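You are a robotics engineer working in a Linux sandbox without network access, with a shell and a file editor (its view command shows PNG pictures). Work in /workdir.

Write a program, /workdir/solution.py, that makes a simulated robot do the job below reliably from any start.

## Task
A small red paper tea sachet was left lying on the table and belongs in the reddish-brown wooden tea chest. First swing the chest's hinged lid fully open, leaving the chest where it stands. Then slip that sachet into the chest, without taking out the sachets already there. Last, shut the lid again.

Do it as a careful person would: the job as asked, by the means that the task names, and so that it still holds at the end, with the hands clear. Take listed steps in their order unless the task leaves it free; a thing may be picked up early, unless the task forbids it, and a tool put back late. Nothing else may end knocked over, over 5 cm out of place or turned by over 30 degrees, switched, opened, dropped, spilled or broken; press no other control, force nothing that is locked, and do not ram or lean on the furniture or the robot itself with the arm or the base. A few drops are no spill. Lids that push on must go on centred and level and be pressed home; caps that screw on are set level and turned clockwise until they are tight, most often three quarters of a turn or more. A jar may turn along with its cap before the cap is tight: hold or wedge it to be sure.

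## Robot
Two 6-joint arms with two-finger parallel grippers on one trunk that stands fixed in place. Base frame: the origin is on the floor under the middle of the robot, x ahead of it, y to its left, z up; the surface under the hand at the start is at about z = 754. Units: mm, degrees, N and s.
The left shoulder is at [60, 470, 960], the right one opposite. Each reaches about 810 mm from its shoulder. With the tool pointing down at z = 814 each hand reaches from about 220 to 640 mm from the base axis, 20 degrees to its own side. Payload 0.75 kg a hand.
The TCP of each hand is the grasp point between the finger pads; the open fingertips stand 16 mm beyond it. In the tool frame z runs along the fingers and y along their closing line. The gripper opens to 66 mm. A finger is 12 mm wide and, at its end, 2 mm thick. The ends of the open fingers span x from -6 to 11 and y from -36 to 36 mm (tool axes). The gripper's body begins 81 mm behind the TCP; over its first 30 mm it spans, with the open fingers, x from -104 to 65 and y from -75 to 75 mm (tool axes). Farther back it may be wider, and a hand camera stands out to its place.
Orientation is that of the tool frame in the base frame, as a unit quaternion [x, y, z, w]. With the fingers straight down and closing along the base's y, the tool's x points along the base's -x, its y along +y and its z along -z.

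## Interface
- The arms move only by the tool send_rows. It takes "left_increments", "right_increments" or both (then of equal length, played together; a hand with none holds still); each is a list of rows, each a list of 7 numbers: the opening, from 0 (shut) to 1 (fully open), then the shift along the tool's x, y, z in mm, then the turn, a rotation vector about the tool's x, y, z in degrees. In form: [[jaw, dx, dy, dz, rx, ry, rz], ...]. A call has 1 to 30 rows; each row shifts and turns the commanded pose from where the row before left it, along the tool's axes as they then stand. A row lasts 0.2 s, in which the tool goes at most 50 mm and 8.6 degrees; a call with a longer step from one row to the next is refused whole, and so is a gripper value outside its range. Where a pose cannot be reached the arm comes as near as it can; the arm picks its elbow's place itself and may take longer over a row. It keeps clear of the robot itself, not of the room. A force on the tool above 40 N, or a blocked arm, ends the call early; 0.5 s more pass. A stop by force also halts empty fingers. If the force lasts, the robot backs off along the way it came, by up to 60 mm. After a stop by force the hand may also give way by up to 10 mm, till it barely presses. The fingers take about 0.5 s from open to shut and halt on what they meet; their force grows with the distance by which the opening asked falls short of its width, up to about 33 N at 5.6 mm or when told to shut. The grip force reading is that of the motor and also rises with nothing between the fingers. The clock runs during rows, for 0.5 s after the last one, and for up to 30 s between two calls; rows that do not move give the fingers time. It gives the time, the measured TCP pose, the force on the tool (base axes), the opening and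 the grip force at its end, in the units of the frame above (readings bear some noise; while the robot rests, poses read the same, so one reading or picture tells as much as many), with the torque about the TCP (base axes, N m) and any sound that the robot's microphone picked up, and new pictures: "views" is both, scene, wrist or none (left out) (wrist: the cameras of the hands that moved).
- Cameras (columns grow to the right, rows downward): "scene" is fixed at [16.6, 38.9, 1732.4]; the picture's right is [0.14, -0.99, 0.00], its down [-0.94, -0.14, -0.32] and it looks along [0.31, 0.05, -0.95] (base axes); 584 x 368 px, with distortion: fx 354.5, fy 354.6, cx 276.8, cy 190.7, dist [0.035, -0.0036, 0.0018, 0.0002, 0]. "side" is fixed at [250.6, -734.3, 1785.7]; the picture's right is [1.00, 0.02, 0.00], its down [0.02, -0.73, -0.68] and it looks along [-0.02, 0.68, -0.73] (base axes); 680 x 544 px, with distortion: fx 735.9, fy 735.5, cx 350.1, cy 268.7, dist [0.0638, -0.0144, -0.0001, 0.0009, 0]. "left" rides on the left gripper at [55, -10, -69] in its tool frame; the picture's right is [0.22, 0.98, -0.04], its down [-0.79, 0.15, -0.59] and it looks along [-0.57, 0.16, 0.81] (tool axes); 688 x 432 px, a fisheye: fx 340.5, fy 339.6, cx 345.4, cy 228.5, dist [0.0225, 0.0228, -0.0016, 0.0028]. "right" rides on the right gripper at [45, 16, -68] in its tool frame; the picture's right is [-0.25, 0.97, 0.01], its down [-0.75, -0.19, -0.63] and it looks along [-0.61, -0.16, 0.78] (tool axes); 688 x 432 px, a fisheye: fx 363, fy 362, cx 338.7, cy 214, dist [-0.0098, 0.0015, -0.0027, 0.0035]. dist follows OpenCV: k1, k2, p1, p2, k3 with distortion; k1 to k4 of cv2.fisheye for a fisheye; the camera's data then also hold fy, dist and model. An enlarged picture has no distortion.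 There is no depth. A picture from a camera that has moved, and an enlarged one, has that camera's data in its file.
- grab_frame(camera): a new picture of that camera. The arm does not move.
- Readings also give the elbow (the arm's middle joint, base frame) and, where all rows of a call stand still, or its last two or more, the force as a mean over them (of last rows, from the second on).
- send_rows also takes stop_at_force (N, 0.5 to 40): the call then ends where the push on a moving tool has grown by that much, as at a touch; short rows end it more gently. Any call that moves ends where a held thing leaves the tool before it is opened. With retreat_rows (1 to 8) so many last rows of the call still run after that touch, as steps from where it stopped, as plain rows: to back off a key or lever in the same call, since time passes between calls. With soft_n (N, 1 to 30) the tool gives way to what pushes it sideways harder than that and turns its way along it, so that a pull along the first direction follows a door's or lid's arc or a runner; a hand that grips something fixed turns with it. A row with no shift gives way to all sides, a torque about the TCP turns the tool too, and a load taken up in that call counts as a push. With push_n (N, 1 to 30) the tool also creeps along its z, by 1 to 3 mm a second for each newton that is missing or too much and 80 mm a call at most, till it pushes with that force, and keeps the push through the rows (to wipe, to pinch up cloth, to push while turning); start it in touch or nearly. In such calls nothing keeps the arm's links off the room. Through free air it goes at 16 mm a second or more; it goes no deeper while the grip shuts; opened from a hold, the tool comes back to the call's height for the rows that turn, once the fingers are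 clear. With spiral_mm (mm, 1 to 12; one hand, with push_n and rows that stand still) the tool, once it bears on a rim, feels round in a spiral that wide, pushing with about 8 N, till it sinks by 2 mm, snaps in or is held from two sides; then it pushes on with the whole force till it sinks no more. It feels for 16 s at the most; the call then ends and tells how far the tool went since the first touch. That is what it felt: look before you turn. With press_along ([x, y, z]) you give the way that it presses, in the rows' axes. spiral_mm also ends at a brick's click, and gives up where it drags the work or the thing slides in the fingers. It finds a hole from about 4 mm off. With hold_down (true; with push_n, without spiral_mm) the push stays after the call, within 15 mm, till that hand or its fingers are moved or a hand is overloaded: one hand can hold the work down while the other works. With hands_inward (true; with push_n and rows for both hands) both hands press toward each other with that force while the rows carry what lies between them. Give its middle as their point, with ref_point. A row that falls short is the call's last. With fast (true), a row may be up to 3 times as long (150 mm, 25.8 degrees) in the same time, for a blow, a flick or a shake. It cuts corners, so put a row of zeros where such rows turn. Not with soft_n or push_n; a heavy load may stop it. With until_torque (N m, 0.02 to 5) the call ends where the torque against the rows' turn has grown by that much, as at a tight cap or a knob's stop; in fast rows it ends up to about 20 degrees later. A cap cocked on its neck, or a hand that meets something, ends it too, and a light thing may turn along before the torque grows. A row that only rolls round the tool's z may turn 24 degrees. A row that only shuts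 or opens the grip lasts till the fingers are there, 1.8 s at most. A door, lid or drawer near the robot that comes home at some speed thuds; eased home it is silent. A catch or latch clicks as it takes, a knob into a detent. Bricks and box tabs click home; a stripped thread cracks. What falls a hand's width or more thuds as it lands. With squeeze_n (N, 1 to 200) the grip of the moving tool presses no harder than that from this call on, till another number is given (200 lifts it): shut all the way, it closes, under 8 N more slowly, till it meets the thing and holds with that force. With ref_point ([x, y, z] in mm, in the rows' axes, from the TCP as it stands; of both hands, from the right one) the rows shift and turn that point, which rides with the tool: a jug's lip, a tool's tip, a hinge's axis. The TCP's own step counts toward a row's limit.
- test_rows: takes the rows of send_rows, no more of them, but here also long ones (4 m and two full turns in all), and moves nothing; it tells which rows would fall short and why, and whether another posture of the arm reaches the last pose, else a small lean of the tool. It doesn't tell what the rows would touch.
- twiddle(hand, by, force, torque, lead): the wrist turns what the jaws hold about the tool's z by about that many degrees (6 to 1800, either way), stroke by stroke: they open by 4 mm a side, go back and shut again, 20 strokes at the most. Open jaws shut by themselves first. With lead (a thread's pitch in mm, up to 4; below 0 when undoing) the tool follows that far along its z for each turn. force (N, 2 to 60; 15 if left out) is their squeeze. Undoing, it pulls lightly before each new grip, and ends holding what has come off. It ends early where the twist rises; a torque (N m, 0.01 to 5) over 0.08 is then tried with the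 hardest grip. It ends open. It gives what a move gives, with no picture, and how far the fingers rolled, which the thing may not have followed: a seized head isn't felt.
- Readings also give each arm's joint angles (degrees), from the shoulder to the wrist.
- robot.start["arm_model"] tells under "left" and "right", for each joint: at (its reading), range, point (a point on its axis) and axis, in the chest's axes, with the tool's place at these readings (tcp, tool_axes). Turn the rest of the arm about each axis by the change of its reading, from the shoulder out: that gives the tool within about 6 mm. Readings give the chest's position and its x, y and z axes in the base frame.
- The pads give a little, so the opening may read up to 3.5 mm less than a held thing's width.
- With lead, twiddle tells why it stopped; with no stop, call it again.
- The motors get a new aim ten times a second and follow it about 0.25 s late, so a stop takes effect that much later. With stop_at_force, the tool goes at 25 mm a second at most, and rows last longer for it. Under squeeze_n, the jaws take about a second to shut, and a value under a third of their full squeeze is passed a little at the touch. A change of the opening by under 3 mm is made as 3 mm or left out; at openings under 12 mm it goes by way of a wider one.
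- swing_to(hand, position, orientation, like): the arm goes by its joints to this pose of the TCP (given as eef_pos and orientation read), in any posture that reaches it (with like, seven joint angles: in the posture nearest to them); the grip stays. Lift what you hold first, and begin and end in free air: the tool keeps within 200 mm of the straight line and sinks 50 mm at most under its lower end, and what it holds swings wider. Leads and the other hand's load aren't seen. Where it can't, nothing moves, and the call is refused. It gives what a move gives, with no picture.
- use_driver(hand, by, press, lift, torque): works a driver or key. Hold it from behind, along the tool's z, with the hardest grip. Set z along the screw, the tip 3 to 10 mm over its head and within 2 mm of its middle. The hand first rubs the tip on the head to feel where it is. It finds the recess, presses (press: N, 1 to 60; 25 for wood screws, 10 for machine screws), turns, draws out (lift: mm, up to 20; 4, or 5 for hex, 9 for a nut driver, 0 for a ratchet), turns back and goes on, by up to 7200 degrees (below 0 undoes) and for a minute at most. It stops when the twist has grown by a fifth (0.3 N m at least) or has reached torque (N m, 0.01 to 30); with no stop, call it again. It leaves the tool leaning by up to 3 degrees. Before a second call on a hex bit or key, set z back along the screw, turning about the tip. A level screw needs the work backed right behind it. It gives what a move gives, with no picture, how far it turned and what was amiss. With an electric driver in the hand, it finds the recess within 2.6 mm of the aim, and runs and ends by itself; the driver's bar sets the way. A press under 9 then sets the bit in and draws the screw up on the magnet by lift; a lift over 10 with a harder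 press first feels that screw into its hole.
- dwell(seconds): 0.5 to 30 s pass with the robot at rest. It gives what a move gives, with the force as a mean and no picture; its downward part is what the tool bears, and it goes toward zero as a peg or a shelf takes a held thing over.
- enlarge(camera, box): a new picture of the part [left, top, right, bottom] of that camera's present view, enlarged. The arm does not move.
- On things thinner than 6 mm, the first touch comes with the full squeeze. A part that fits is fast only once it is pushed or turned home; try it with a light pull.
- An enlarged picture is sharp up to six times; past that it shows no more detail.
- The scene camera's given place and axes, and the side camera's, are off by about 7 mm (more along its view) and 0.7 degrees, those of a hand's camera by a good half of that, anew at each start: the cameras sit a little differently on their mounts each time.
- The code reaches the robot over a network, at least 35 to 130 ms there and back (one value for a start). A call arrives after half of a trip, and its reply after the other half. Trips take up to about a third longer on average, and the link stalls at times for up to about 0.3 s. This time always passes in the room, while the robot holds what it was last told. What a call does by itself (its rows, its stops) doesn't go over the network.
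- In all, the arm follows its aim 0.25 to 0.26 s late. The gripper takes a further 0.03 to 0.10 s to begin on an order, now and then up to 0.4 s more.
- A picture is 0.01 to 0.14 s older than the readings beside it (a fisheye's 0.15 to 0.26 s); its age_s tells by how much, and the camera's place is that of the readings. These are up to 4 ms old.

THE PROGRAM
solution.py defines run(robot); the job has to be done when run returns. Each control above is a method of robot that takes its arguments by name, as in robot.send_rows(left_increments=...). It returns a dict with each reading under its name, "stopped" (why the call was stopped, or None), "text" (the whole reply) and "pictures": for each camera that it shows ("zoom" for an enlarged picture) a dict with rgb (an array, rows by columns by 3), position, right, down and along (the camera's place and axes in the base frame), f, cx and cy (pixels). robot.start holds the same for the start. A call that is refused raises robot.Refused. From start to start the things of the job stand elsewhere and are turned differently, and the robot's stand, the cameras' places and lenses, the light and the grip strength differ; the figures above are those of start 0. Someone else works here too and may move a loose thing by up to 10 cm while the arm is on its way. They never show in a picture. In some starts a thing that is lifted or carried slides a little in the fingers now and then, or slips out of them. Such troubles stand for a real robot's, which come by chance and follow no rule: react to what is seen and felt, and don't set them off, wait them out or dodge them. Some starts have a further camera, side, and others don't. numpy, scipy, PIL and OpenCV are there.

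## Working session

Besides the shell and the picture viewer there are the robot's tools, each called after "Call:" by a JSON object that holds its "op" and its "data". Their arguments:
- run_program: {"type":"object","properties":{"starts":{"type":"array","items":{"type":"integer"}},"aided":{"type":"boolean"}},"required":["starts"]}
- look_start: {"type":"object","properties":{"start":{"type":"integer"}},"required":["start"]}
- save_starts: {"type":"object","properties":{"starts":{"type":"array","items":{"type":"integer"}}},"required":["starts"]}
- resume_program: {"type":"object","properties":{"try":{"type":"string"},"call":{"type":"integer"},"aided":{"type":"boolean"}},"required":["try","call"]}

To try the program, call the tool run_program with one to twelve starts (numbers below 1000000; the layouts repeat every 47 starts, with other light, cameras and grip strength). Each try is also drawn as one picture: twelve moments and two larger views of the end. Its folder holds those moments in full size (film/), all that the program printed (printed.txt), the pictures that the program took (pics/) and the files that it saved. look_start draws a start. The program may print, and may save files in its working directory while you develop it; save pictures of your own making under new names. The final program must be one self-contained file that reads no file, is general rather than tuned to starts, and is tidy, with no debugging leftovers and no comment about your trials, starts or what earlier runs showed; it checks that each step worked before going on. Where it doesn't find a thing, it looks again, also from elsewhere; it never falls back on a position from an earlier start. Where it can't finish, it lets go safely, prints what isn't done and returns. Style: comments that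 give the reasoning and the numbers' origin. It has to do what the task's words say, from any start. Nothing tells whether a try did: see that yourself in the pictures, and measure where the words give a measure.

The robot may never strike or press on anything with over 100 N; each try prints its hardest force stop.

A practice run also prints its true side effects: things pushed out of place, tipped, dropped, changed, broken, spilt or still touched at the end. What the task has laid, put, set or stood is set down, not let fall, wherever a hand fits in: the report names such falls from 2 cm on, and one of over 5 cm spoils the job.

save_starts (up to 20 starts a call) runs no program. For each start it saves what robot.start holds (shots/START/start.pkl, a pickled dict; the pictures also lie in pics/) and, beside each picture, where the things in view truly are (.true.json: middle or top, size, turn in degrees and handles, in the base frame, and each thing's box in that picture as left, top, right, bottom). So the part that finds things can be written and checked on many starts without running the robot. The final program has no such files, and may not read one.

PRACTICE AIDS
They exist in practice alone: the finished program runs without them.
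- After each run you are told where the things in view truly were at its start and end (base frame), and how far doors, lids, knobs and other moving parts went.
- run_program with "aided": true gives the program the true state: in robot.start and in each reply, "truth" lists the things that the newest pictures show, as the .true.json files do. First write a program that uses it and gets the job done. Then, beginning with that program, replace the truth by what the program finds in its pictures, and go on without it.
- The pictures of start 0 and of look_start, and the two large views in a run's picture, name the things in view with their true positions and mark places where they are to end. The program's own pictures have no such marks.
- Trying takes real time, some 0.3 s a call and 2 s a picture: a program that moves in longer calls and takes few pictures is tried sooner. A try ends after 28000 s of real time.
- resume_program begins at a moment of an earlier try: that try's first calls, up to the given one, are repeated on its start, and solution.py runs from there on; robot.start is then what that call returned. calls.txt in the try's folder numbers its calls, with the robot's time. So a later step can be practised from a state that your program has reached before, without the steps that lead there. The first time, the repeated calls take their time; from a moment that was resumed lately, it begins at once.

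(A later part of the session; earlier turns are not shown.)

```bash
cd /workdir && ls && wc -l solution.py src/*.py && cat src/e_job.py
```

```text
dev
old
pics
runs
shots
solution.py
src
start0
  1553 solution.py
   140 src/a_geom.py
   123 src/b_fit.py
   270 src/c_models.py
   326 src/d_arm.py
   659 src/e_job.py
  3071 total
from d_arm import *  #SRC
# ------------------------------------------------------------- the workplace

# How far off a hand may be, in mm and degrees: after a long way, and just after a look.
ROUGHLY, CLOSELY = (14, 3), (5, 1.5)


class Workplace:
    """The arms, what is known of the chest, and the looking and planning that all steps share."""

    def __init__(self, robot):
        self.robot = robot
        self.arms = Arm(robot, "left"), Arm(robot, "right")
        self.chest = None
        self.overview = None    # the picture in which the chest was last found
        self.chosen = set()     # the plans of the present attempt
        self.failed = Counter()     # how often each plan was part of an attempt that failed

    def best_plan(self, arms, choices, room, cost):
        """Of all arms and choices, the one that best weighs room against cost: (room, arm, choice).
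        A lack of room outweighs any cost; more than 15 mm or degrees of it gains nothing. One
        failure may be chance and counts little against a plan, but each further one counts more."""
        def worth(plan):
            return (10 * min(plan[0], 0) + min(plan[0], 6) + min(plan[0], 15) / 3
                    - cost(*plan[2]) - 1.5 * self.failed[plan[1:]] ** 2)

        best = max(((room(arm, *choice), arm, choice) for choice in choices for arm in arms), key=worth)
        self.chosen.add(best[1:])
        return best

    def best_way(self, arm, choices, way, cost, opening):
        """The choice for one arm, where `way` gives the poses that each choice has to reach."""
        plan = self.best_plan([arm], choices, lambda arm, *c: arm.ease_along(way(*c), opening), cost)
        'survey' in way.__qualname__ or log('plan', way.__qualname__.split('.')[1], arm.name, plan[0], plan[2])  #DBG
        return plan[2]

    def views(self):
        """Pictures to search in: the fixed cameras', then the hands' from high over the table."""
        for arm in self.arms:
            arm.park()
        for camera in ("scene", "side"):
            if camera in self.robot.start["pictures"]:
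                yield camera, View(self.robot.grab_frame(camera=camera)["pictures"][camera])
        for y, arm in product((100, 250, 400), self.arms):
            arm.swing(pose(downward(-90 * arm.side), (330, y * arm.side, TABLE_Z + 300)))
            view = arm.look()
            arm.park()
            yield arm.name, view

    def enlarged(self, camera, view, points):
        """The part of a fixed camera's view that holds the points. A hand's is close enough as it is."""
        if view.fisheye:
            return view
        pixels = np.clip(view.project(points), 0, view.size)
        middle, half = (pixels.max(0) + pixels.min(0)) / 2, np.maximum(np.ptp(pixels, axis=0) / 2 + 15, 50)
        box = np.r_[np.maximum(middle - half, 0), np.minimum(middle + half, view.size)]
        return View(self.robot.enlarge(camera=camera, box=box.astype(int).tolist())["pictures"]["zoom"])

    def find_chest(self):
        """Looks where it was last seen, then wherever something is like it. The chest bears out
        0.6 to 0.9 of the model's edges, other things less."""
        known = [self.chest] if self.chest else []
        for camera, view in self.views():
            likely = red_rectangles(view, level_grid((500, 0, TABLE_Z + 60), 600, 5), (175, 315), 0.14, 3)
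            best = least = 0.55 if known else 0.62
            for guess in known + [Chest(shifted(T, -60 * UP), 1.0, 0) for T in likely]:
                corners = guess.world(list(product((-90, 120), (-165, 165), (0, 200))))
                overview = self.enlarged(camera, view, corners)
                chest, share = fit_chest(overview, guess)
                log('chest', camera, chest.T[:3, 3], chest.yaw, chest.scale, chest.angle, share); tell(self)  #DBG
                if share > best:
                    best, self.chest, self.overview = share, chest, overview
                if share > 0.7:
                    break
            if best > least:
                return
        raise Setback("the chest was not found")

    def locate(self, arm, doubt=CLOSELY, angles=None, along=None):
        """Learns from the hand camera where the hand is against the chest, and the lid's angle.
        With `along`, the hand's place is corrected only in that direction."""
        if angles is None:
            angles = [Chest.OPEN if self.chest.angle > Chest.OPEN - 1.5 else self.chest.angle]
        T, angle, share = arm.sight_chest(arm.look(), self.chest, angles, *doubt)
        log('  sight chest', T[:3, 3] - arm.tool()[:3, 3], to_rotvec(arm.tool()[:3, :3].T @ T[:3, :3]), 'angle', angle, 'share', share)  #DBG
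        if share < 0.5:
            raise Setback("the hand camera does not show the chest where it was")
        if along is not None:
            T = shifted(arm.tool(), nudge(arm.tool(), T)[:3] @ along * along)
        arm.learn(T)
        self.chest.angle = np.clip(angle, 0, Chest.OPEN)


# ------------------------------------------------------------------- the lid

class Lid:
    """Opening and shutting. The left hand works the lid, the right one steadies the chest."""

    # The hinge is about as stiff as the chest's grip on the table. Past this angle the force on
    # the lid is mostly level and would slide the chest, so there the other hand holds it down.
    HALF_OPEN = 45

    def __init__(self, place):
        self.place = place
        self.arm, self.helper = place.arms
        self.surveyed = None    # the angle that the hand camera last measured

    def is_open(self):
        # The scene camera reads a raised lid to within 2 degrees.
        return self.place.chest.angle > Chest.OPEN - 4

    def is_shut(self):
        # From above, a lid that is ajar looks much like a shut one. The hand camera sees the gap.
        return self.place.chest.angle < 20 and self.surveyed < 1.5

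    def survey(self, low, high, arm=None):
        """Looks from where both base and lid are in view, which tells the angle to a degree. It is
        sought between low and high. An upright lid's lean shows only from above its top."""
        place, arm, chest = self.place, arm or self.arm, self.place.chest

        def way(back, turn, pitch):
            spot = (-back - 10, -1.5 * turn, 250) if high > 85 else (-back, -1.5 * turn, 170)
            return [placing(downward(chest.yaw + turn, pitch), TIP, chest.world(spot))]

        choice = place.best_way(arm, product((115, 140), range(-45, 46, 15), (20, 30)), way,
                                lambda back, turn, pitch: abs(turn) / 15 + pitch / 10 - back / 25, JAWS)
        arm.approach(*way(*choice), jaw=JAWS)
        low, high = np.clip((low, high), 0, Chest.OPEN)
        place.locate(arm, ROUGHLY, np.linspace(low, high, int(high - low) // 6 + 2))
        if self.surveyed is None:   # the fixed camera's error is the same for both arms
            self.helper.estimate[6:] = arm.estimate[6:]
        self.surveyed = chest.angle
        log(' survey', chest.angle, arm.estimate, arm.errors[1] - arm.estimate[6:], to_rotvec(arm.errors[2])); tell(place)  #DBG

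    def turn_by_knob(self, goal):
        """Pinches the knob, which then pivots between the pads, and leads it along its arc."""
        place, chest = self.place, self.place.chest
        start, lifting = chest.angle, goal > chest.angle

        def pinch(angle, roll, pitch):
            # The knob's middle stands 12 mm off the lid. It is taken as deep between the fingers
            # as leaves their nearer corner 3 mm clear of the wood.
            (x, corner), slant = (1.3, 2.8) if lifting else (4, -4.4), np.radians(pitch + start)
            depth = min((9 - corner * np.cos(slant)) / np.sin(slant), 11.5)
            R = chest.T[:3, :3] @ rot("y", angle) @ rot("x", roll) @ downward(0, pitch + angle)
            return placing(R, (x, 0, TIP[2] - depth), chest.knob(angle))

        def way(*choice):
            # The first look needs both ends of the lid. An upright one shows them only from lower down.
            arc = [pinch(angle, *choice) for angle in np.linspace(start, goal, 3)]
            lookout = drawn_back(arc[0], 85) if lifting else shifted(drawn_back(arc[0], 115), -55 * UP)
            return lookout, drawn_back(arc[0], 65), *arc, drawn_back(arc[-1], 30)

        def plan(arm):
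            pitches = (30, 40, 20, 50) if lifting else (75, 65, 85, 55)
            return place.best_plan([arm], product(range(-60, 61, 15), pitches),
                                   lambda arm, *choice: arm.ease_along(way(*choice), 45),
                                   lambda roll, pitch: abs(roll) / 15 + pitches.index(pitch) / 2)

        room, arm, choice = plan(self.arm)
        if room < 1 and self.helper.parked:     # a far chest that faces the other shoulder
            room, arm, choice = max((room, arm, choice), plan(self.helper), key=lambda p: p[0])
        log('plan', 'turn_by_knob', arm.name, room, choice)  #DBG
        if arm is self.helper:
            self.arm.park()
            self.survey(start, start, arm)
        arm.approach(way(*choice)[0], jaw=45)
        # The closer the look, the less of the chest it shows and the more glare misleads it. So each
        # is given only the doubt that the way since the last one leaves.
        place.locate(arm, (3, 1) if lifting else (8, 2))
        run_up = drawn_back(pinch(chest.angle, *choice), 25)
        arm.move(drawn_back(run_up, 40), run_up)
        trim = run_up[:3, 3] - arm.tool()[:3, 3]    # by how much the arm falls short on this way
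        place.locate(arm, (2, 0.6))
        target = pinch(chest.angle, *choice)
        for attempt in range(3):
            if attempt:     # the joints stick on short moves, so each attempt takes a run-up
                arm.move(drawn_back(target, 25))
            arm.move(shifted(target, trim), step=10)
            trim += target[:3, 3] - arm.tool()[:3, 3]
            miss = (inverse(arm.tool()) @ target)[:3, 3]
            log(' knob miss', miss); tell(place)  #DBG
            if np.all(np.abs(miss) < np.add((4, 6, 5), attempt)):   # there the pads are 16 mm wide
                break
        arm.grip(0, squeeze_n=25)
        log(' gripped', arm.opening / chest.scale)  #DBG
        if arm.opening < 5:
            raise Setback("the fingers missed the knob")
        with suppress(Setback):     # should the knob slip out, the survey tells how far it got
            # The lead of 5 mm makes up for the arm's sag under the lid.
            arm.move(*[shifted(pinch(angle, *choice), 5 * lifting * UP)
                       for angle in np.linspace(chest.angle, goal, 10)])
        arm.grip(45)
        arm.move(drawn_back(arm.tool(), 30))
        if arm is self.helper:
            arm.park()
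        self.survey(*sorted((start, goal)))

    def hold_chest(self):
        """The helper lays its shut fingers across the rim of the side wall and presses down."""
        place, arm, chest = self.place, self.helper, self.place.chest

        def way(x, beyond, turn, pitch):
            # The soft arm presses with some 15 N when sent 7 mm too deep. That is surer than
            # push_n, whose force reading holds as much friction.
            T = placing(downward(chest.yaw - turn * arm.side, pitch), (8.4 + beyond / 5, 0, TIP[2] - beyond),
                        chest.world((x, 144 * arm.side, 45)))
            pressing = shifted(T, 7 * (T[:3, 0] - UP))
            return shifted(drawn_back(T, 60), 50 * UP), shifted(T, 25 * UP), T, pressing

        def cost(x, beyond, turn, pitch):
            return -x / 8 - beyond + abs(turn - 70) / 15 + abs(pitch - 55) / 10

        def plan():
            choices = product((-45, -58, -68), (12, 6, 0), range(30, 101, 10), (45, 55, 60, 65))
            return way(*place.best_way(arm, choices, way, cost, 0))

        far = plan()[0]
        arm.approach(shifted(drawn_back(far, 70), 40 * UP), far, jaw=45)
        place.locate(arm, ROUGHLY)
        _, near, touching, pressing = plan()    # anew, now that the hand's error is known
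        arm.move(near, strict=False)
        place.locate(arm)
        arm.grip(0, squeeze_n=20)
        arm.move(touching, pressing, step=8, strict=False)
        log(' held', arm.tool()[:3, 3] - pressing[:3, 3], arm.reply['right_wrist_force']); tell(place)  #DBG
        if not 5 < arm.tool()[2, 3] - pressing[2, 3] < 30:      # the rim keeps them some 13 mm short
            raise Setback("the helper's fingers did not come to rest on the rim")

    def let_chest_go(self):
        """Lifts the fingers off the rim before drawing them back, lest they drag the chest."""
        arm = self.helper
        if not arm.parked:
            T = arm.tool()
            arm.move(shifted(T, 25 * (UP - T[:3, 0])), shifted(drawn_back(T, 130), 100 * UP), strict=False)
            arm.park()
            log(' let go'); tell(self.place)  #DBG

    @contextmanager
    def steadied(self):
        try:
            self.hold_chest()
            yield
        finally:
            self.let_chest_go()

    def touching(self, angle, outside, depth, y, R):
        """The pose in which the shut fingers, `depth` past the lid's front edge, touch the lid."""
        chest = self.place.chest
        fingers = np.concatenate([finger_outline(0, side, np.arange(80.0)) for side in (-1, 1)])
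        on_lid = (fingers - TIP) @ R.T @ chest.T[:3, :3] @ rot("y", angle) / chest.scale
        along, across = on_lid[:, 0] + depth, on_lid[:, 2]
        if outside:
            z = 36 - across[along > 0].min()
        else:       # the rim of the lid's front wall or its ceiling, whichever comes first
            z = min(-across[abs(along - 3) < 3].max(initial=-99), 30 - across[along > 0].max())
        return placing(R, TIP, chest.world(apply(chest.lid(angle), (depth - 155, y, z))))

    def push_open(self):
        """Pushes the half-open lid from inside. The first push ends well short of the stop and
        shows how far the lid trails the hand, so that the second does not shove the chest."""
        arm, chest = self.arm, self.place.chest
        start = chest.angle

        def touch(angle, y, turn, pitch):
            R = downward(chest.yaw + turn, np.interp(angle, (self.HALF_OPEN, Chest.OPEN), (55, pitch)))
            depth = np.interp(angle, (self.HALF_OPEN, 70), (30, 22))
            return self.touching(angle, False, depth, y * arm.side, R)

        def way(*choice):
            poses = [touch(angle, *choice) for angle in (start - 10, 70, 100)]
            return drawn_back(poses[0], 60), *poses

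        # Pushing on the helper's half of the lid turns the chest less.
        choices = product(range(-40, 81, 30), range(-60, 61, 15), (25, 40, 55, 70))
        choice = self.place.best_way(arm, choices, way,
                                     lambda y, turn, pitch: y / 20 + abs(turn) / 30 + pitch / 20, 0)
< truncated lines 294-405 >
...elf.before
        log(' stowed', (10 * np.linalg.norm(change - np.median(change, 0), axis=1)).round())  #DBG
        return np.linalg.norm(change - np.median(change, 0), axis=1).max() > 0.5

    def find(self):
        """The sachet, and the picture that shows it."""
        place, chest = self.place, self.place.chest
        grid = level_grid((450, 0, TABLE_Z + 2.5), 500, 3)
        for camera, view in place.views():
            hidden = chest.hides(grid, view.pose[:3, 3], 3)
            for T in red_rectangles(view, grid, Sachet.SIZE[:2] * chest.scale, 0.8, 5, hidden):
                guess = Sachet(T, chest.scale)
                sachet, share = fit_sachet(place.enlarged(camera, view, guess.corners()), guess)
                log('sachet', camera, sachet.centre, sachet.yaw, 'w', sachet.scale * 60, chest.scale * 60, share)  #DBG
                if share > 0.78:
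                    return sachet, view
        raise Setback("the sachet was not found")

    def bare_table(self, sachet, view):
        """A function from points to their distance from the table's edge and from other things.
        The chest and the robot's plate are left out, since their shapes are known anyway."""
        grid, eye = level_grid(sachet.centre, 360, 3), view.pose[:3, 3]
        # The sachet and its shadow, up to 18 mm wide, may cover part of the table's edge,
        # which is therefore drawn through from what shows on either side.
        covered = box_distance(apply(inverse(sachet.T), grid), -sachet.half, sachet.half) < 18
        seen = sharp_edges(view, grid) & ~(covered | self.place.chest.hides(grid, eye, 15)
                                           | behind(grid, eye, [PLATFORM], 20))
        near = (seen & (np.linalg.norm(grid - sachet.centre, axis=2) < 200)).astype(np.uint8)
        lines, through = cv2.HoughLinesP(near, 1, np.pi / 180, 25, minLineLength=55, maxLineGap=45), 0 * near
        if lines is not None:
            cv2.polylines(through, lines.reshape(-1, 2, 2), False, 1)
        bounds = cKDTree(grid[np.where(covered, through > 0, seen) | ~view.shows(view.project(grid))])
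        show_table(view, grid, np.where(covered, through > 0, seen))  #DBG
        return lambda points: bounds.query(points)[0]

    def room(self, arm, poses, opening):
        """The least room that the arm has at the poses, with the chest in the way too."""
        chest, hand = self.place.chest, hand_outline(opening)
        return min(min(arm.ease(T, opening), chest.distance(apply(T, hand)).min()) for T in poses)

    def in_slot(self, held, slope):
        """The tool pose that leans the held sachet on the divider like the others, as deep as
        the fingers allow: they are too wide for the compartment and stay 5 mm above its walls."""
        chest, R = self.place.chest, rot("y", -slope)
        rise = Sachet.SIZE[0] / 2 - (Chest.DIVIDER[2] - Chest.FLOOR) / R[2, 0]
        middle = Chest.DIVIDER + (0, self.slot, 0) + R @ (rise, 0, 5)
        T = pose(chest.T[:3, :3] @ R, chest.world(middle)) @ inverse(held.T)
        lack = max(50 - chest.own(apply(T, TIP))[2], 2)
        return shifted(T, chest.T[:3, :3] @ R[:, 0] * lack * chest.scale / R[2, 0])

    def plan_pick(self, sachet):
        """The same arm must also reach the compartment, holding the sachet as it took it."""
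        @lru_cache
        def room_at_slot(arm, lean):
            held = Sachet(inverse(astride(sachet, 0, lean, 1, 0, -3, 12)) @ sachet.T, sachet.scale)
            return max(min(arm.ease(T), above_table(T)) for T in (self.in_slot(held, s) for s in self.SLOPES))

        def room(arm, *choice):
            poses = [astride(sachet, *choice, *stage) for stage in ((10, -6), (0, 11), (0, 11, 12))]
            return min(self.room(arm, poses + [shifted(poses[0], 100 * UP)], JAWS),
                       2 * room_at_slot(arm, choice[1]) + 5)

        return self.place.best_plan(self.place.arms, product((0, 180), (-20, -10, 0, 10), (-1, 1)), room,
                                    lambda flip, lean, side: abs(lean) / 6)

    @staticmethod
    def come_down(arm, sachet, hover, T, jaw):
        """Sets the fingers down at T, steering by the sachet. They are sent too deep, so that
        stopping short proves a touch; the result is how much higher than T that was."""
        for stop, doubt in ((hover, ROUGHLY), (shifted(T, 22 * UP), CLOSELY)):
            arm.approach(stop, jaw=jaw)
            tool, share = arm.sight_sachet(arm.look(), sachet, *doubt)
            log('  sight sachet', tool[:3, 3] - arm.tool()[:3, 3], to_rotvec(arm.tool()[:3, :3].T @ tool[:3, :3]), 'share', share)  #DBG
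            if share < 0.6:
                raise Setback("the sachet is no longer where it was")
            arm.learn(tool)
        for depth in (4, 8):
            arm.move(shifted(T, -depth * UP), step=6)
            high = arm.tool()[2, 3] - T[2, 3]
            if high > 1.5 - depth:
                return high
        raise Setback("the fingers met nothing where they came down")

    def slide(self, sachet, bare):
        """Where the open hand would not fit round the sachet, the fingertips press on top of it and
        slide it to the nearest place where it will: straight, or round the chest's corner. Tells
        whether there was such a way."""
        chest, spread = self.place.chest, 24

        def cost(course):
            # It should come no nearer to the table's edge or to other things, and end well clear.
            clear = bare(sachet.centre + course)
            lack = max(min(clear[0], self.BARE) - clear.min(), 0) + max(self.BARE + 12 - clear[-1], 0)
            return np.linalg.norm(np.diff(course, axis=0), axis=1).sum() + 10 * lack

        @lru_cache(None)
        def room_after(*shift):
            return self.plan_pick(Sachet(shifted(sachet.T, shift), sachet.scale))[0]

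        courses = [np.r_[np.linspace((0, 0, 0), bend, 8, endpoint=False), np.linspace(bend, (x, y, 0), 9)]
                   @ chest.T[:3, :3].T for x in range(-100, 161, 20) for y in range(-260, 261, 20)
                   for bend in ((x / 2, y / 2, 0), (x, 0, 0), (0, y, 0), (x / 4, y, 0))]
        outline = apply(sachet.T, sachet.outline_from(sachet.centre + 500 * UP)[::6, 0] * sachet.scale)
        gap = min(chest.distance(outline).min() - 1, 5)
        for wanted, course in product((11, 6), sorted(courses, key=cost)):
            if ((sachet.centre + course[-1])[0] < PLATFORM[1][0] + 60
                    or chest.distance(outline + course[:, None]).min() < gap
                    or room_after(*course[-1]) < wanted):
                continue

            def way(yaw, pitch):
                corner = TIP + (5 * np.sign(pitch), 0, 0)
                T = placing(downward(yaw, pitch), corner, sachet.centre + sachet.half * UP)
                return [drawn_back(T, 100)] + [shifted(T, shift) for shift in course[::4]]

            room, arm, choice = self.place.best_plan(
                self.place.arms, product(range(-150, 181, 30), (0, 15, -15, -30)),
                lambda arm, *c: self.room(arm, way(*c), spread), lambda yaw, pitch: abs(pitch) / 10)
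            if room > 3:
                log('plan slide', arm.name, room, choice, course[8], course[-1], cost(course))  #DBG
                hover, *poses = way(*choice)
                high = self.come_down(arm, sachet, hover, poses[0], spread)
                log(' down', high); tell(self.place)  #DBG
                arm.move(*[shifted(T, (high - 3) * UP) for T in poses[1:]], step=8)
                arm.move(shifted(arm.tool(), 30 * UP))
                log(' slid'); tell(self.place)  #DBG
                return True
        return False

    def pick(self, sachet, arm, choice):
        """The jaws may be only a millimetre wider than the sachet. So one finger is set down
        beside it and keeps nudging it along while the hand rolls upright: the other finger then
        comes down just beyond the far edge."""
        def hand(*stage):
            return astride(sachet, *choice, *stage)

        high = self.come_down(arm, sachet, shifted(hand(10, -6), 100 * UP), hand(10, -6), JAWS)
        arm.move(*[shifted(hand(9 - k, 2 + k), high * UP) for k in np.linspace(0, 9, 8)], step=3)
        # Held off its middle, it later reaches down to the compartment's floor.
        arm.move(shifted(hand(0, 11, 14), (high - 1.5) * UP), step=4)
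        log(' astride', high, arm.tool()[2, 3] - hand(0, 11)[2, 3] - high)  #DBG
        if arm.tool()[2, 3] - hand(0, 11)[2, 3] - high > 3.5:
            raise Setback("a finger came down on the sachet")
        arm.grip(0, squeeze_n=self.SQUEEZE)
        centred = hand(0, sachet.half[1] - JAWS / 2, 11)
        arm.held = Sachet(inverse(centred) @ sachet.T @ pose(rot("z", choice[0])), sachet.scale)
        self.picked_at = arm.tool()
        arm.move(shifted(arm.tool(), 18 * UP), step=8)
        arm.check_held()

    def take_up(self):
        """Picks the sachet up, after sliding it clear if need be; gives the arm that has it."""
        for slides_left in (3, 2, 1, 0):
            sachet, view = self.find()
            bare = self.bare_table(sachet, view)
            room, arm, choice = self.plan_pick(sachet)
            log('plan pick', arm.name, room, choice, bare(sachet.centre))  #DBG
            lies_clear = room >= 6 and bare(sachet.centre) > self.BARE
            if lies_clear or not slides_left or not self.slide(sachet, bare):
                break
        if room < -3:
            raise Setback("no hand can get round the sachet")
        self.pick(sachet, arm, choice)
        return arm

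    def put_in(self, arm):
        """Carries it low to the compartment, looking on the way how it sits in the fingers."""
        place, chest = self.place, self.place.chest

        def way(slope, long_way, turn):
            # From the lookout the camera sees the base past the sachet, from closer up only the lid.
            lookout = placing(downward(chest.yaw + turn, 25), TIP, chest.world((-125, -turn, 130)))
            raised = shifted(arm.tool(), (lookout[2, 3] - arm.tool()[2, 3]) * UP)
            # It goes round the chest's corner and halts only where it would land flat on the table
            # if it slipped. At 55 mm above its place, its lower edge clears the front wall by 15.
            out = shifted(raised, min(nudge(raised, lookout)[:3] @ chest.T[:3, 0], 0) * chest.T[:3, 0])
            target = self.in_slot(arm.held, slope)
            over = shifted(target, 55 * UP)
            return (raised, *map(arm.within_reach, (out, *carrying(out, lookout, long_way))),
                    shifted(over, -110 * chest.T[:3, 0]), over, target)

        def cost(slope, long_way, turn):
            return self.SLOPES.index(slope) / 2 + long_way + abs(turn) / 20

        slopes = [s for s in self.SLOPES if above_table(self.in_slot(arm.held, s)) > 0] or [min(self.SLOPES)]
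        choice = place.best_way(arm, product(slopes, (False, True), (0, -25, 25)), way, cost, JAWS)
        poses = way(*choice)
        # The sachet has fixed the hand's height and tilt, but may itself have been pushed along the
        # table. The lid alone tells the place along the hinge well, but not the distance from it.
        for leg, doubt, along in ((poses[:-3], ((14, 14, 3), 0.8), None),
                                  (poses[-3:-2], CLOSELY, chest.T[:3, 1])):
            arm.move(*leg)
            arm.check_held()
            place.locate(arm, doubt, [Chest.OPEN], along)
        over, target = way(*choice)[-2:]
        arm.move(over)
        arm.move(target, step=8)
        log(' placed', arm.tool()[:3, 3] - target[:3, 3])  #DBG
        arm.check_held()
        log(' lowest', chest.own(apply(arm.tool(), arm.held.corners()))[:, 2].min())  #DBG
        # It is let go only once its lower edge is within 2 cm of the compartment's floor.
        if chest.own(apply(arm.tool(), arm.held.corners()))[:, 2].min() > Chest.FLOOR + 19:
            raise Setback("the sachet caught on the compartment's edge")
        # Upward too, lest the sagging fingers drag the chest by its dividers.
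        arm.let_go(shifted(drawn_back(arm.tool(), 25), 12 * UP))
        arm.move(shifted(drawn_back(arm.tool(), 30), 60 * UP))

    def stow(self):
        self.put_in(next((arm for arm in self.place.arms if arm.holds()), None) or self.take_up())

    def put_back(self):
        """Lays a sachet that could not be stowed down where it was taken up."""
        for arm in self.place.arms:
            if arm.holds():
                arm.swing(arm.aloft(self.picked_at))
                arm.move(shifted(self.picked_at, 100 * UP), self.picked_at, step=15)
                arm.let_go(shifted(self.picked_at, 18 * UP))


# ------------------------------------------------------------------- the job

def withdraw(place):
    """Lets go of the knob and backs the hands out the way their fingers point. A hand that has
    the sachet only rises clear of the chest, so that the sachet stays low."""
    for arm in place.arms:
        try:
            if arm.holds():
                arm.move(shifted(arm.tool(), max(TABLE_Z + 140 - arm.tool()[2, 3], 0) * UP), strict=False)
            elif not arm.parked:
                if arm.jaw == 0 and arm.opening > 3:
                    arm.grip(min(arm.opening + 25, JAWS))
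                arm.move(shifted(drawn_back(arm.tool(), 70), 15 * UP), strict=False)
                arm.park()
        except (Setback, place.robot.Refused) as trouble:
            print(f"The {arm.name} hand could not withdraw: {trouble}")


def achieve(place, name, act, is_done, tries=6):
    """Looks, acts and looks again, till the pictures show the step done or the tries are spent."""
    place.chosen.clear()
    for attempt in range(tries + 1):
        try:
            if not any(arm.holds() for arm in place.arms):
                place.find_chest()
                if is_done():
                    return True
            if attempt < tries:
                place.failed.update(place.chosen)
                place.chosen.clear()
                act()
        except (Setback, place.robot.Refused) as trouble:
            print(f"Setback while trying to {name}: {trouble}")
            log('SETBACK', trouble)  #DBG
            withdraw(place)
    return False


def run(robot):
    place = Workplace(robot)
    lid, stowing = Lid(place), Stowing(place)
    steps = [("open the lid", lid.open, lid.is_open),
             ("put the sachet into the chest", stowing.stow, stowing.is_done),
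             ("shut the lid", lid.shut, lid.is_shut)]
    for number, step in enumerate(steps):
        if not achieve(place, *step):
            with suppress(Setback, robot.Refused):
                stowing.put_back()
            withdraw(place)
            print("Not done:", "; ".join(name for name, _, _ in steps[number:]))
            return
    print("Done: the sachet is in the chest and the lid is shut.")
```

```bash
cd /workdir && sed -n 290,408p src/e_job.py
```

```text
                return
            if stuck:
                break
            goal += min(Chest.OPEN + 2 - chest.angle, 24 if goal < Chest.OPEN else 2.5)
        raise Setback("the lid did not go fully open")

    def push_shut(self):
        """Eases the half-open lid down from above, and on by 4 degrees to press it home."""
        arm, chest = self.arm, self.place.chest
        start = chest.angle

        def touch(angle, y, turn, pitch):
            return self.touching(angle, True, 32, y, downward(chest.yaw + turn, pitch))

        def way(*choice):
            poses = [touch(angle, *choice) for angle in (start + 8, start / 2, -4)]
            over = shifted(poses[0], 45 * UP)
            return shifted(over, -80 * chest.T[:3, 0]), over, *poses

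        def cost(y, turn, pitch):       # beside the knob, and not slanting across it
            return 9 * (y * turn > 0) + abs(turn) / 30 + pitch / 10

        choices = product((-30, 30), range(-60, 61, 15), (35, 45, 55, 65))
        choice = self.place.best_way(arm, choices, way, cost, 0)
        angles = np.r_[np.arange(start + 8, 8, -4), np.arange(6.5, -5, -1.5)]
        arm.move(*way(*choice)[:2], *[touch(angle, *choice) for angle in angles], jaw=0)
        arm.move(shifted(arm.tool(), 40 * UP))
        self.survey(0, start)

    def open(self):
        chest = self.place.chest
        self.survey(chest.angle - 18, chest.angle + 18)
        if chest.angle < self.HALF_OPEN - 8:
            self.turn_by_knob(self.HALF_OPEN + 2)
        if chest.angle < self.HALF_OPEN - 8:
            raise Setback("the lid did not come up with the knob")
        with self.steadied():
            self.push_open()

    def shut(self):
        chest = self.place.chest
        self.survey(chest.angle - 18, chest.angle + 18)
        if chest.angle > self.HALF_OPEN + 15:
            with self.steadied():
                self.turn_by_knob(self.HALF_OPEN)
        if chest.angle > self.HALF_OPEN + 15:
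            raise Setback("the lid did not come down with the knob")
        self.push_shut()


# ---------------------------------------------------------------- the sachet

def astride(sachet, flip, lean, side, roll, push, slide=0):
    """The open hand across the sachet's width with one fingertip on the table, `push` mm past
    that side's edge, and the other raised by the roll. It stands `slide` mm off the middle."""
    corner = 5 * np.sign(lean)      # of the fingertip, which is lowest when the hand leans
    T = placing(rot("x", -roll * side) @ downward(0, lean), TIP + (corner, side * JAWS / 2, 0),
                np.array([slide - corner, side * (sachet.half[1] - push), -sachet.half[2]]))
    return sachet.T @ pose(rot("z", flip)) @ T


def above_table(T):
    """Room under the hand, less 15 mm for things that lie on the table."""
    return apply(T, hand_outline(JAWS))[:, 2].min() - TABLE_Z - 15


def carrying(A, B, long_way):
    """Poses from A to B that turn about the upright and tilt only late. The long way round
    serves where the short one would run the wrist into its stop."""
    yaw = wrap(heading(B[:3, 1]) - heading(A[:3, 1]))
    yaw -= 360 * np.sign(yaw) * long_way
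    tilt = to_rotvec(rot("z", -yaw) @ B[:3, :3] @ A[:3, :3].T)
    return [pose(rot("z", yaw * k) @ from_rotvec(tilt * k * k) @ A[:3, :3], A[:3, 3] * (1 - k) + B[:3, 3] * k)
            for k in np.linspace(0.1, 1, 10)]


class Stowing:
    """Taking the sachet off the table and standing it in a free compartment."""

    SLOPES = (58, 51, 65, 44, 72)   # at which it may be stood, best first: the others lean at 58
    SQUEEZE = 8                     # N: ample for a few grams, and too little to crumple it
    BARE = 48                       # of table round its middle: half its width, a nudge, a finger

    def __init__(self, place):
        self.place = place
        self.before = None      # the compartments' colours as the lid was opened
        self.slot = None        # y of the compartment that is to take the sachet
        self.picked_at = None   # the tool's pose where the sachet was taken up

    def is_done(self):
        """Whether one of the eight compartments has changed colour against the others, by 0.5 in
        the logarithm. The first look tells where there is room: bare wood is dark, most in blue."""
        chest, view = self.place.chest, self.place.overview
        patches = [chest.world(level_grid((x, y, 33), 12, 2)) for x in (-33, 30) for y in Chest.SLOTS]
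        colours = np.log([sample(view.rgb, view.project(patch)).mean((0, 1)) + 10 for patch in patches])
        log(' slots', np.exp(colours.max(1)))  #DBG
        if self.picked_at is None:
            self.before = colours
            self.slot = Chest.SLOTS[np.argmin((colours[:4] + (0, 0, 0.4)).max(1))]
        change = colours - self.before
        log(' stowed', (10 * np.linalg.norm(change - np.median(change, 0), axis=1)).round())  #DBG
        return np.linalg.norm(change - np.median(change, 0), axis=1).max() > 0.5

    def find(self):
        """The sachet, and the picture that shows it."""
        place, chest = self.place, self.place.chest
        grid = level_grid((450, 0, TABLE_Z + 2.5), 500, 3)
        for camera, view in place.views():
            hidden = chest.hides(grid, view.pose[:3, 3], 3)
            for T in red_rectangles(view, grid, Sachet.SIZE[:2] * chest.scale, 0.8, 5, hidden):
                guess = Sachet(T, chest.scale)
                sachet, share = fit_sachet(place.enlarged(camera, view, guess.corners()), guess)
                log('sachet', camera, sachet.centre, sachet.yaw, 'w', sachet.scale * 60, chest.scale * 60, share)  #DBG
                if share > 0.78:
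                    return sachet, view
        raise Setback("the sachet was not found")

    def bare_table(self, sachet, view):
        """A function from points to their distance from the table's edge and from other things.
```

Call:
{"op": "run_program", "data": {"starts": [106,21,22,12,150,8,25,26,17,6,2], "aided": true}}

```text
start 106: the program ran to its end; ended at 191 s after 178 calls; force stops 0; side effects: none; picture: runs/030_start106/film.png
truly, at the start (base frame, mm): tea chest lid middle [597.0, 40.0, 858.0], turned to 17.1 degrees (shut 0.0, open 92.0); tea sachet middle [414.0, -132.0, 760.0], turned -23.0 degrees; tea chest top [585.0, 42.0, 763.0], turned -97.0 degrees; tea sachet middle [525.0, 11.0, 796.0], turned -97.0 degrees; tea sachet middle [535.0, 87.0, 796.0], turned -97.0 degrees; tea sachet middle [545.0, 165.0, 796.0], turned -97.0 degrees; tea sachet middle [551.0, 164.0, 796.0], turned -97.0 degrees
truly, at the end (base frame, mm): tea chest lid middle [590.0, 38.0, 834.0], turned to -0.0 degrees (shut 0.0, open 92.0); tea sachet middle [533.0, -70.0, 787.0], turned -98.0 degrees; napkin middle [373.0, -384.0, 758.0], its own corners [[421.0, -289.0, 758.0], [420.0, -290.0, 759.0], [414.0, -478.0, 758.0], [417.0, -478.0, 758.0]], 52% lying open; fork middle [496.0, -385.0, 763.0], turned -103.0 degrees
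truly, parts that move: tea chest lid turns from 0 (shut) to 92 (open) degrees: 17.1 at the start, -0 to 92 on the way, -0 at the end
Done: the sachet is in the chest and the lid is shut.

start 21: the program ran to its end; ended at 222 s after 199 calls; force stops 0; side effects: none; picture: runs/030_start21/film.png
truly, at the start (base frame, mm): tea chest lid middle [589.0, 38.0, 851.0], turned to 15.1 degrees (shut 0.0, open 92.0); tea sachet middle [398.0, -81.0, 760.0], turned -139.0 degrees; tea sachet middle [485.0, 112.0, 795.0], turned -65.0 degrees; tea sachet middle [517.0, 44.0, 795.0], turned -65.0 degrees; tea sachet middle [548.0, -22.0, 795.0], turned -65.0 degrees; tea chest middle [580.0, 34.0, 781.0], turned -65.0 degrees
truly, at the end (base frame, mm): tea chest lid middle [583.0, 34.0, 831.0], turned to -0.0 degrees (shut 0.0, open 92.0); tea sachet middle [589.0, -84.0, 786.0], turned -67.0 degrees; napkin middle [412.0, -439.0, 758.0], its own corners [[450.0, -340.0, 758.0], [450.0, -341.0, 759.0], [463.0, -529.0, 759.0], [465.0, -529.0, 758.0]], 52% lying open; fork middle [590.0, -445.0, 764.0], turned -54.0 degrees
truly, parts that move: tea chest lid turns from 0 (shut) to 92 (open) degrees: 15.1 at the start, -0 to 92 on the way, -0 at the end
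Setback while trying to put the sachet into the chest: the sachet is no longer where it was
Done: the sachet is in the chest and the lid is shut.

start 22: the program ran to its end; ended at 198 s after 173 calls; force stops 0; side effects: none; picture: runs/030_start22/film.png
truly, at the start (base frame, mm): tea chest lid middle [536.0, 131.0, 831.0], turned to 11.9 degrees (shut 0.0, open 92.0); tea sachet middle [287.0, -41.0, 748.0], turned 90.0 degrees; tea sachet middle [454.0, 221.0, 781.0], turned -76.0 degrees; tea sachet middle [471.0, 151.0, 781.0], turned -76.0 degrees; tea sachet middle [488.0, 83.0, 781.0], turned -76.0 degrees; tea chest middle [529.0, 129.0, 767.0], turned -76.0 degrees; napkin middle [277.0, -299.0, 746.0], its own corners [[333.0, -209.0, 746.0], [332.0, -210.0, 747.0], [309.0, -397.0, 747.0], [312.0, -397.0, 746.0]], 52% lying open; fork middle [432.0, -274.0, 751.0], turned -105.0 degrees
truly, at the end (base frame, mm): tea chest lid middle [532.0, 127.0, 816.0], turned to -0.0 degrees (shut 0.0, open 92.0); tea sachet middle [515.0, 14.0, 772.0], turned 101.0 degrees; napkin middle [277.0, -299.0, 746.0], its own corners [[333.0, -209.0, 746.0], [332.0, -210.0, 747.0], [309.0, -397.0, 747.0], [312.0, -397.0, 746.0]], 52% lying open; fork middle [432.0, -274.0, 751.0], turned -105.0 degrees; tea sachet middle [462.0, 222.0, 781.0], turned -79.0 degrees
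truly, parts that move: tea chest lid turns from 0 (shut) to 92 (open) degrees: 11.9 at the start, -0 to 92 on the way, -0 at the end
Done: the sachet is in the chest and the lid is shut.

start 12: the program ran to its end; ended at 188 s after 174 calls; force stops 0; side effects: none; picture: runs/030_start12/film.png
truly, at the start (base frame, mm): tea chest lid middle [597.0, 40.0, 858.0], turned to 17.1 degrees (shut 0.0, open 92.0); tea sachet middle [414.0, -132.0, 760.0], turned -23.0 degrees; tea sachet middle [545.0, 164.0, 796.0], turned -97.0 degrees; tea sachet middle [535.0, 87.0, 796.0], turned -97.0 degrees; tea sachet middle [525.0, 11.0, 796.0], turned -97.0 degrees; napkin middle [373.0, -384.0, 758.0], its own corners [[421.0, -289.0, 758.0], [420.0, -290.0, 759.0], [414.0, -478.0, 758.0], [417.0, -478.0, 758.0]], 52% lying open; tea chest middle [585.0, 42.0, 781.0], turned -97.0 degrees; fork middle [496.0, -385.0, 763.0], turned -103.0 degrees
truly, at the end (base frame, mm): tea chest lid middle [602.0, 36.0, 834.0], turned to -0.0 degrees (shut 0.0, open 92.0); tea sachet middle [549.0, -77.0, 787.0], turned -96.0 degrees; napkin middle [373.0, -384.0, 758.0], its own corners [[421.0, -289.0, 758.0], [420.0, -290.0, 759.0], [414.0, -478.0, 758.0], [417.0, -478.0, 758.0]], 52% lying open; fork middle [496.0, -385.0, 763.0], turned -103.0 degrees
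truly, parts that move: tea chest lid turns from 0 (shut) to 92 (open) degrees: 17.1 at the start, -0 to 92 on the way, -0 at the end
Done: the sachet is in the chest and the lid is shut.

start 150: the program ran to its end; ended at 198 s after 184 calls; force stops 0; side effects: none; picture: runs/030_start150/film.png
truly, at the start (base frame, mm): tea chest lid middle [602.0, 63.0, 840.0], turned to 15.4 degrees (shut 0.0, open 92.0); tea sachet middle [437.0, -25.0, 749.0], turned -112.0 degrees; tea sachet middle [514.0, 156.0, 783.0], turned -76.0 degrees; tea sachet middle [533.0, 83.0, 783.0], turned -76.0 degrees; tea sachet middle [551.0, 12.0, 783.0], turned -76.0 degrees; fork middle [410.0, -287.0, 752.0], turned -78.0 degrees; napkin middle [315.0, -335.0, 747.0], its own corners [[364.0, -241.0, 747.0], [364.0, -242.0, 748.0], [355.0, -430.0, 747.0], [358.0, -430.0, 747.0]], 52% lying open
truly, at the end (base frame, mm): tea chest lid middle [592.0, 60.0, 820.0], turned to -0.0 degrees (shut 0.0, open 92.0); tea sachet middle [580.0, -55.0, 775.0], turned 104.0 degrees; napkin middle [315.0, -335.0, 747.0], its own corners [[364.0, -241.0, 747.0], [364.0, -242.0, 748.0], [355.0, -430.0, 747.0], [358.0, -430.0, 747.0]], 52% lying open; fork middle [410.0, -287.0, 752.0], turned -78.0 degrees; bread plate middle [572.0, -359.0, 757.0], turned 72.0 degrees
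truly, parts that move: tea chest lid turns from 0 (shut) to 92 (open) degrees: 15.4 at the start, -0 to 92 on the way, -0 at the end
Done: the sachet is in the chest and the lid is shut.

start 8: the program ran to its end; ended at 267 s after 260 calls; force stops 0; side effects: none; picture: runs/030_start8/film.png
truly, at the start (base frame, mm): tea chest lid middle [489.0, 326.0, 826.0], turned to 12.4 degrees (shut 0.0, open 92.0); tea sachet middle [353.0, 129.0, 744.0], turned -61.0 degrees; tea sachet middle [435.0, 431.0, 776.0], turned -91.0 degrees; tea sachet middle [434.0, 361.0, 776.0], turned -91.0 degrees; tea sachet middle [432.0, 293.0, 776.0], turned -91.0 degrees; fork middle [420.0, -226.0, 748.0], turned -98.0 degrees; napkin middle [304.0, -236.0, 742.0], its own corners [[348.0, -140.0, 742.0], [348.0, -141.0, 743.0], [348.0, -329.0, 743.0], [350.0, -329.0, 742.0]], 52% lying open; tea chest middle [482.0, 326.0, 763.0], turned -91.0 degrees; bread plate middle [584.0, -180.0, 752.0], turned 76.0 degrees
truly, at the end (base frame, mm): tea chest lid middle [476.0, 324.0, 815.0], turned to 3.2 degrees (shut 0.0, open 92.0); tea sachet middle [442.0, 211.0, 787.0], turned -91.0 degrees; tea sachet middle [431.0, 431.0, 776.0], turned -93.0 degrees; tea sachet middle [427.0, 361.0, 776.0], turned -93.0 degrees; tea sachet middle [424.0, 292.0, 776.0], turned -93.0 degrees; napkin middle [304.0, -236.0, 742.0], its own corners [[348.0, -140.0, 742.0], [348.0, -141.0, 743.0], [348.0, -329.0, 743.0], [350.0, -329.0, 742.0]], 52% lying open; tea chest middle [475.0, 324.0, 763.0], turned -93.0 degrees; fork middle [420.0, -226.0, 748.0], turned -98.0 degrees
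truly, parts that move: tea chest lid turns from 0 (shut) to 92 (open) degrees: 12.4 at the start, 2 to 92 on the way, 3.2 at the end
Setback while trying to put the sachet into the chest: the sachet is no longer where it was
Done: the sachet is in the chest and the lid is shut.

start 25: the program ran to its end; ended at 207 s after 190 calls; force stops 0; side effects: none; picture: runs/030_start25/film.png
truly, at the start (base frame, mm): tea chest lid middle [545.0, 142.0, 818.0], turned to -0.0 degrees (shut 0.0, open 92.0); tea sachet middle [384.0, -7.0, 750.0], turned -63.0 degrees; napkin middle [287.0, -336.0, 748.0], its own corners [[343.0, -246.0, 748.0], [342.0, -247.0, 749.0], [320.0, -434.0, 749.0], [322.0, -434.0, 748.0]], 52% lying open; fork middle [392.0, -315.0, 754.0], turned -114.0 degrees; tea chest middle [545.0, 142.0, 770.0], turned -115.0 degrees
truly, at the end (base frame, mm): tea chest lid middle [541.0, 139.0, 818.0], turned to -0.0 degrees (shut 0.0, open 92.0); tea sachet middle [460.0, 57.0, 775.0], turned 66.0 degrees; napkin middle [287.0, -336.0, 748.0], its own corners [[343.0, -246.0, 748.0], [342.0, -247.0, 749.0], [320.0, -434.0, 749.0], [322.0, -434.0, 748.0]], 52% lying open; fork middle [392.0, -315.0, 754.0], turned -114.0 degrees; bread plate middle [506.0, -334.0, 758.0], turned 145.0 degrees
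truly, parts that move: tea chest lid turns from 0 (shut) to 92 (open) degrees: -0 at the start, -0 to 92 on the way, -0 at the end
Done: the sachet is in the chest and the lid is shut.

start 26: the program ran to its end; ended at 224 s after 202 calls; force stops 0; side effects: none; picture: runs/030_start26/film.png
truly, at the start (base frame, mm): tea chest lid middle [542.0, 135.0, 815.0], turned to -0.0 degrees (shut 0.0, open 92.0); tea sachet middle [355.0, -1.0, 750.0], turned 88.0 degrees; napkin middle [283.0, -296.0, 749.0], its own corners [[341.0, -207.0, 748.0], [341.0, -208.0, 750.0], [314.0, -395.0, 749.0], [316.0, -395.0, 748.0]], 52% lying open; tea chest middle [542.0, 135.0, 769.0], turned -108.0 degrees; fork middle [409.0, -276.0, 754.0], turned -112.0 degrees
truly, at the end (base frame, mm): tea chest lid middle [540.0, 142.0, 815.0], turned to -0.0 degrees (shut 0.0, open 92.0); tea sachet middle [472.0, 50.0, 774.0], turned -107.0 degrees; napkin middle [283.0, -296.0, 749.0], its own corners [[341.0, -207.0, 748.0], [341.0, -208.0, 750.0], [314.0, -395.0, 749.0], [316.0, -395.0, 748.0]], 52% lying open; fork middle [409.0, -276.0, 754.0], turned -112.0 degrees; bread plate middle [543.0, -344.0, 758.0], turned 115.0 degrees
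truly, parts that move: tea chest lid turns from 0 (shut) to 92 (open) degrees: -0 at the start, -0 to 92 on the way, -0 at the end
Setback while trying to open the lid: the helper's fingers did not come to rest on the rim
Done: the sachet is in the chest and the lid is shut.

start 17: the program ran to its end; ended at 207 s after 188 calls; force stops 0; side effects: none; picture: runs/030_start17/film.png
truly, at the start (base frame, mm): tea chest lid middle [474.0, 217.0, 817.0], turned to -0.0 degrees (shut 0.0, open 92.0); tea sachet middle [253.0, 76.0, 750.0], turned 56.0 degrees; tea chest middle [474.0, 217.0, 769.0], turned -93.0 degrees; napkin middle [241.0, -316.0, 748.0], its own corners [[295.0, -224.0, 748.0], [294.0, -225.0, 749.0], [276.0, -413.0, 749.0], [278.0, -413.0, 748.0]], 52% lying open
truly, at the end (base frame, mm): tea chest lid middle [470.0, 216.0, 817.0], turned to -0.0 degrees (shut 0.0, open 92.0); tea sachet middle [424.0, 113.0, 774.0], turned 86.0 degrees; napkin middle [241.0, -316.0, 748.0], its own corners [[295.0, -224.0, 748.0], [294.0, -225.0, 749.0], [276.0, -413.0, 749.0], [278.0, -413.0, 748.0]], 52% lying open; fork middle [373.0, -314.0, 754.0], turned -82.0 degrees; bread plate middle [536.0, -290.0, 758.0], turned 63.0 degrees; tea chest middle [471.0, 216.0, 769.0], turned -94.0 degrees
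truly, parts that move: tea chest lid turns from 0 (shut) to 92 (open) degrees: -0 at the start, -0 to 92 on the way, -0 at the end
Setback while trying to put the sachet into the chest: the sachet is no longer where it was
Done: the sachet is in the chest and the lid is shut.

start 6: the program ran to its end; ended at 212 s after 189 calls; force stops 0; side effects: none; picture: runs/030_start6/film.png
truly, at the start (base frame, mm): tea chest lid middle [491.0, 120.0, 837.0], turned to 9.8 degrees (shut 0.0, open 92.0); tea sachet middle [268.0, -76.0, 757.0], turned 74.0 degrees; tea sachet middle [428.0, 221.0, 790.0], turned -86.0 degrees; tea sachet middle [433.0, 150.0, 790.0], turned -86.0 degrees; tea chest middle [486.0, 119.0, 777.0], turned -86.0 degrees; napkin middle [341.0, -262.0, 755.0], its own corners [[389.0, -168.0, 755.0], [389.0, -169.0, 756.0], [381.0, -357.0, 756.0], [383.0, -357.0, 755.0]], 52% lying open; fork middle [454.0, -283.0, 761.0], turned -95.0 degrees
truly, at the end (base frame, mm): tea chest lid middle [490.0, 117.0, 825.0], turned to -0.0 degrees (shut 0.0, open 92.0); tea sachet middle [459.0, 7.0, 782.0], turned 95.0 degrees; napkin middle [341.0, -262.0, 755.0], its own corners [[389.0, -168.0, 755.0], [389.0, -169.0, 756.0], [381.0, -357.0, 756.0], [383.0, -357.0, 755.0]], 52% lying open; fork middle [454.0, -283.0, 761.0], turned -95.0 degrees
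truly, parts that move: tea chest lid turns from 0 (shut) to 92 (open) degrees: 9.8 at the start, -0 to 92 on the way, -0 at the end
Done: the sachet is in the chest and the lid is shut.

start 2: the program ran to its end; ended at 203 s after 189 calls; force stops 0; side effects: none; picture: runs/030_start2/film.png
truly, at the start (base frame, mm): tea chest lid middle [484.0, 72.0, 819.0], turned to -0.0 degrees (shut 0.0, open 92.0); tea sachet middle [331.0, 56.0, 748.0], turned -168.0 degrees; tea chest middle [484.0, 72.0, 769.0], turned -83.0 degrees; napkin middle [223.0, -314.0, 747.0], its own corners [[281.0, -225.0, 746.0], [280.0, -226.0, 748.0], [253.0, -413.0, 747.0], [256.0, -413.0, 746.0]], 52% lying open; fork middle [343.0, -322.0, 752.0], turned -113.0 degrees; bread plate middle [512.0, -276.0, 756.0], turned 126.0 degrees
truly, at the end (base frame, mm): tea chest lid middle [484.0, 66.0, 819.0], turned to -0.0 degrees (shut 0.0, open 92.0); tea sachet middle [458.0, -52.0, 774.0], turned -83.0 degrees; fork middle [343.0, -322.0, 752.0], turned -113.0 degrees; napkin middle [223.0, -314.0, 747.0], its own corners [[281.0, -225.0, 746.0], [280.0, -226.0, 748.0], [253.0, -413.0, 747.0], [256.0, -413.0, 746.0]], 52% lying open; bread plate middle [512.0, -276.0, 756.0], turned 126.0 degrees
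truly, parts that move: tea chest lid turns from 0 (shut) to 92 (open) degrees: -0 at the start, -0 to 92 on the way, -0 at the end
Done: the sachet is in the chest and the lid is shut.
```

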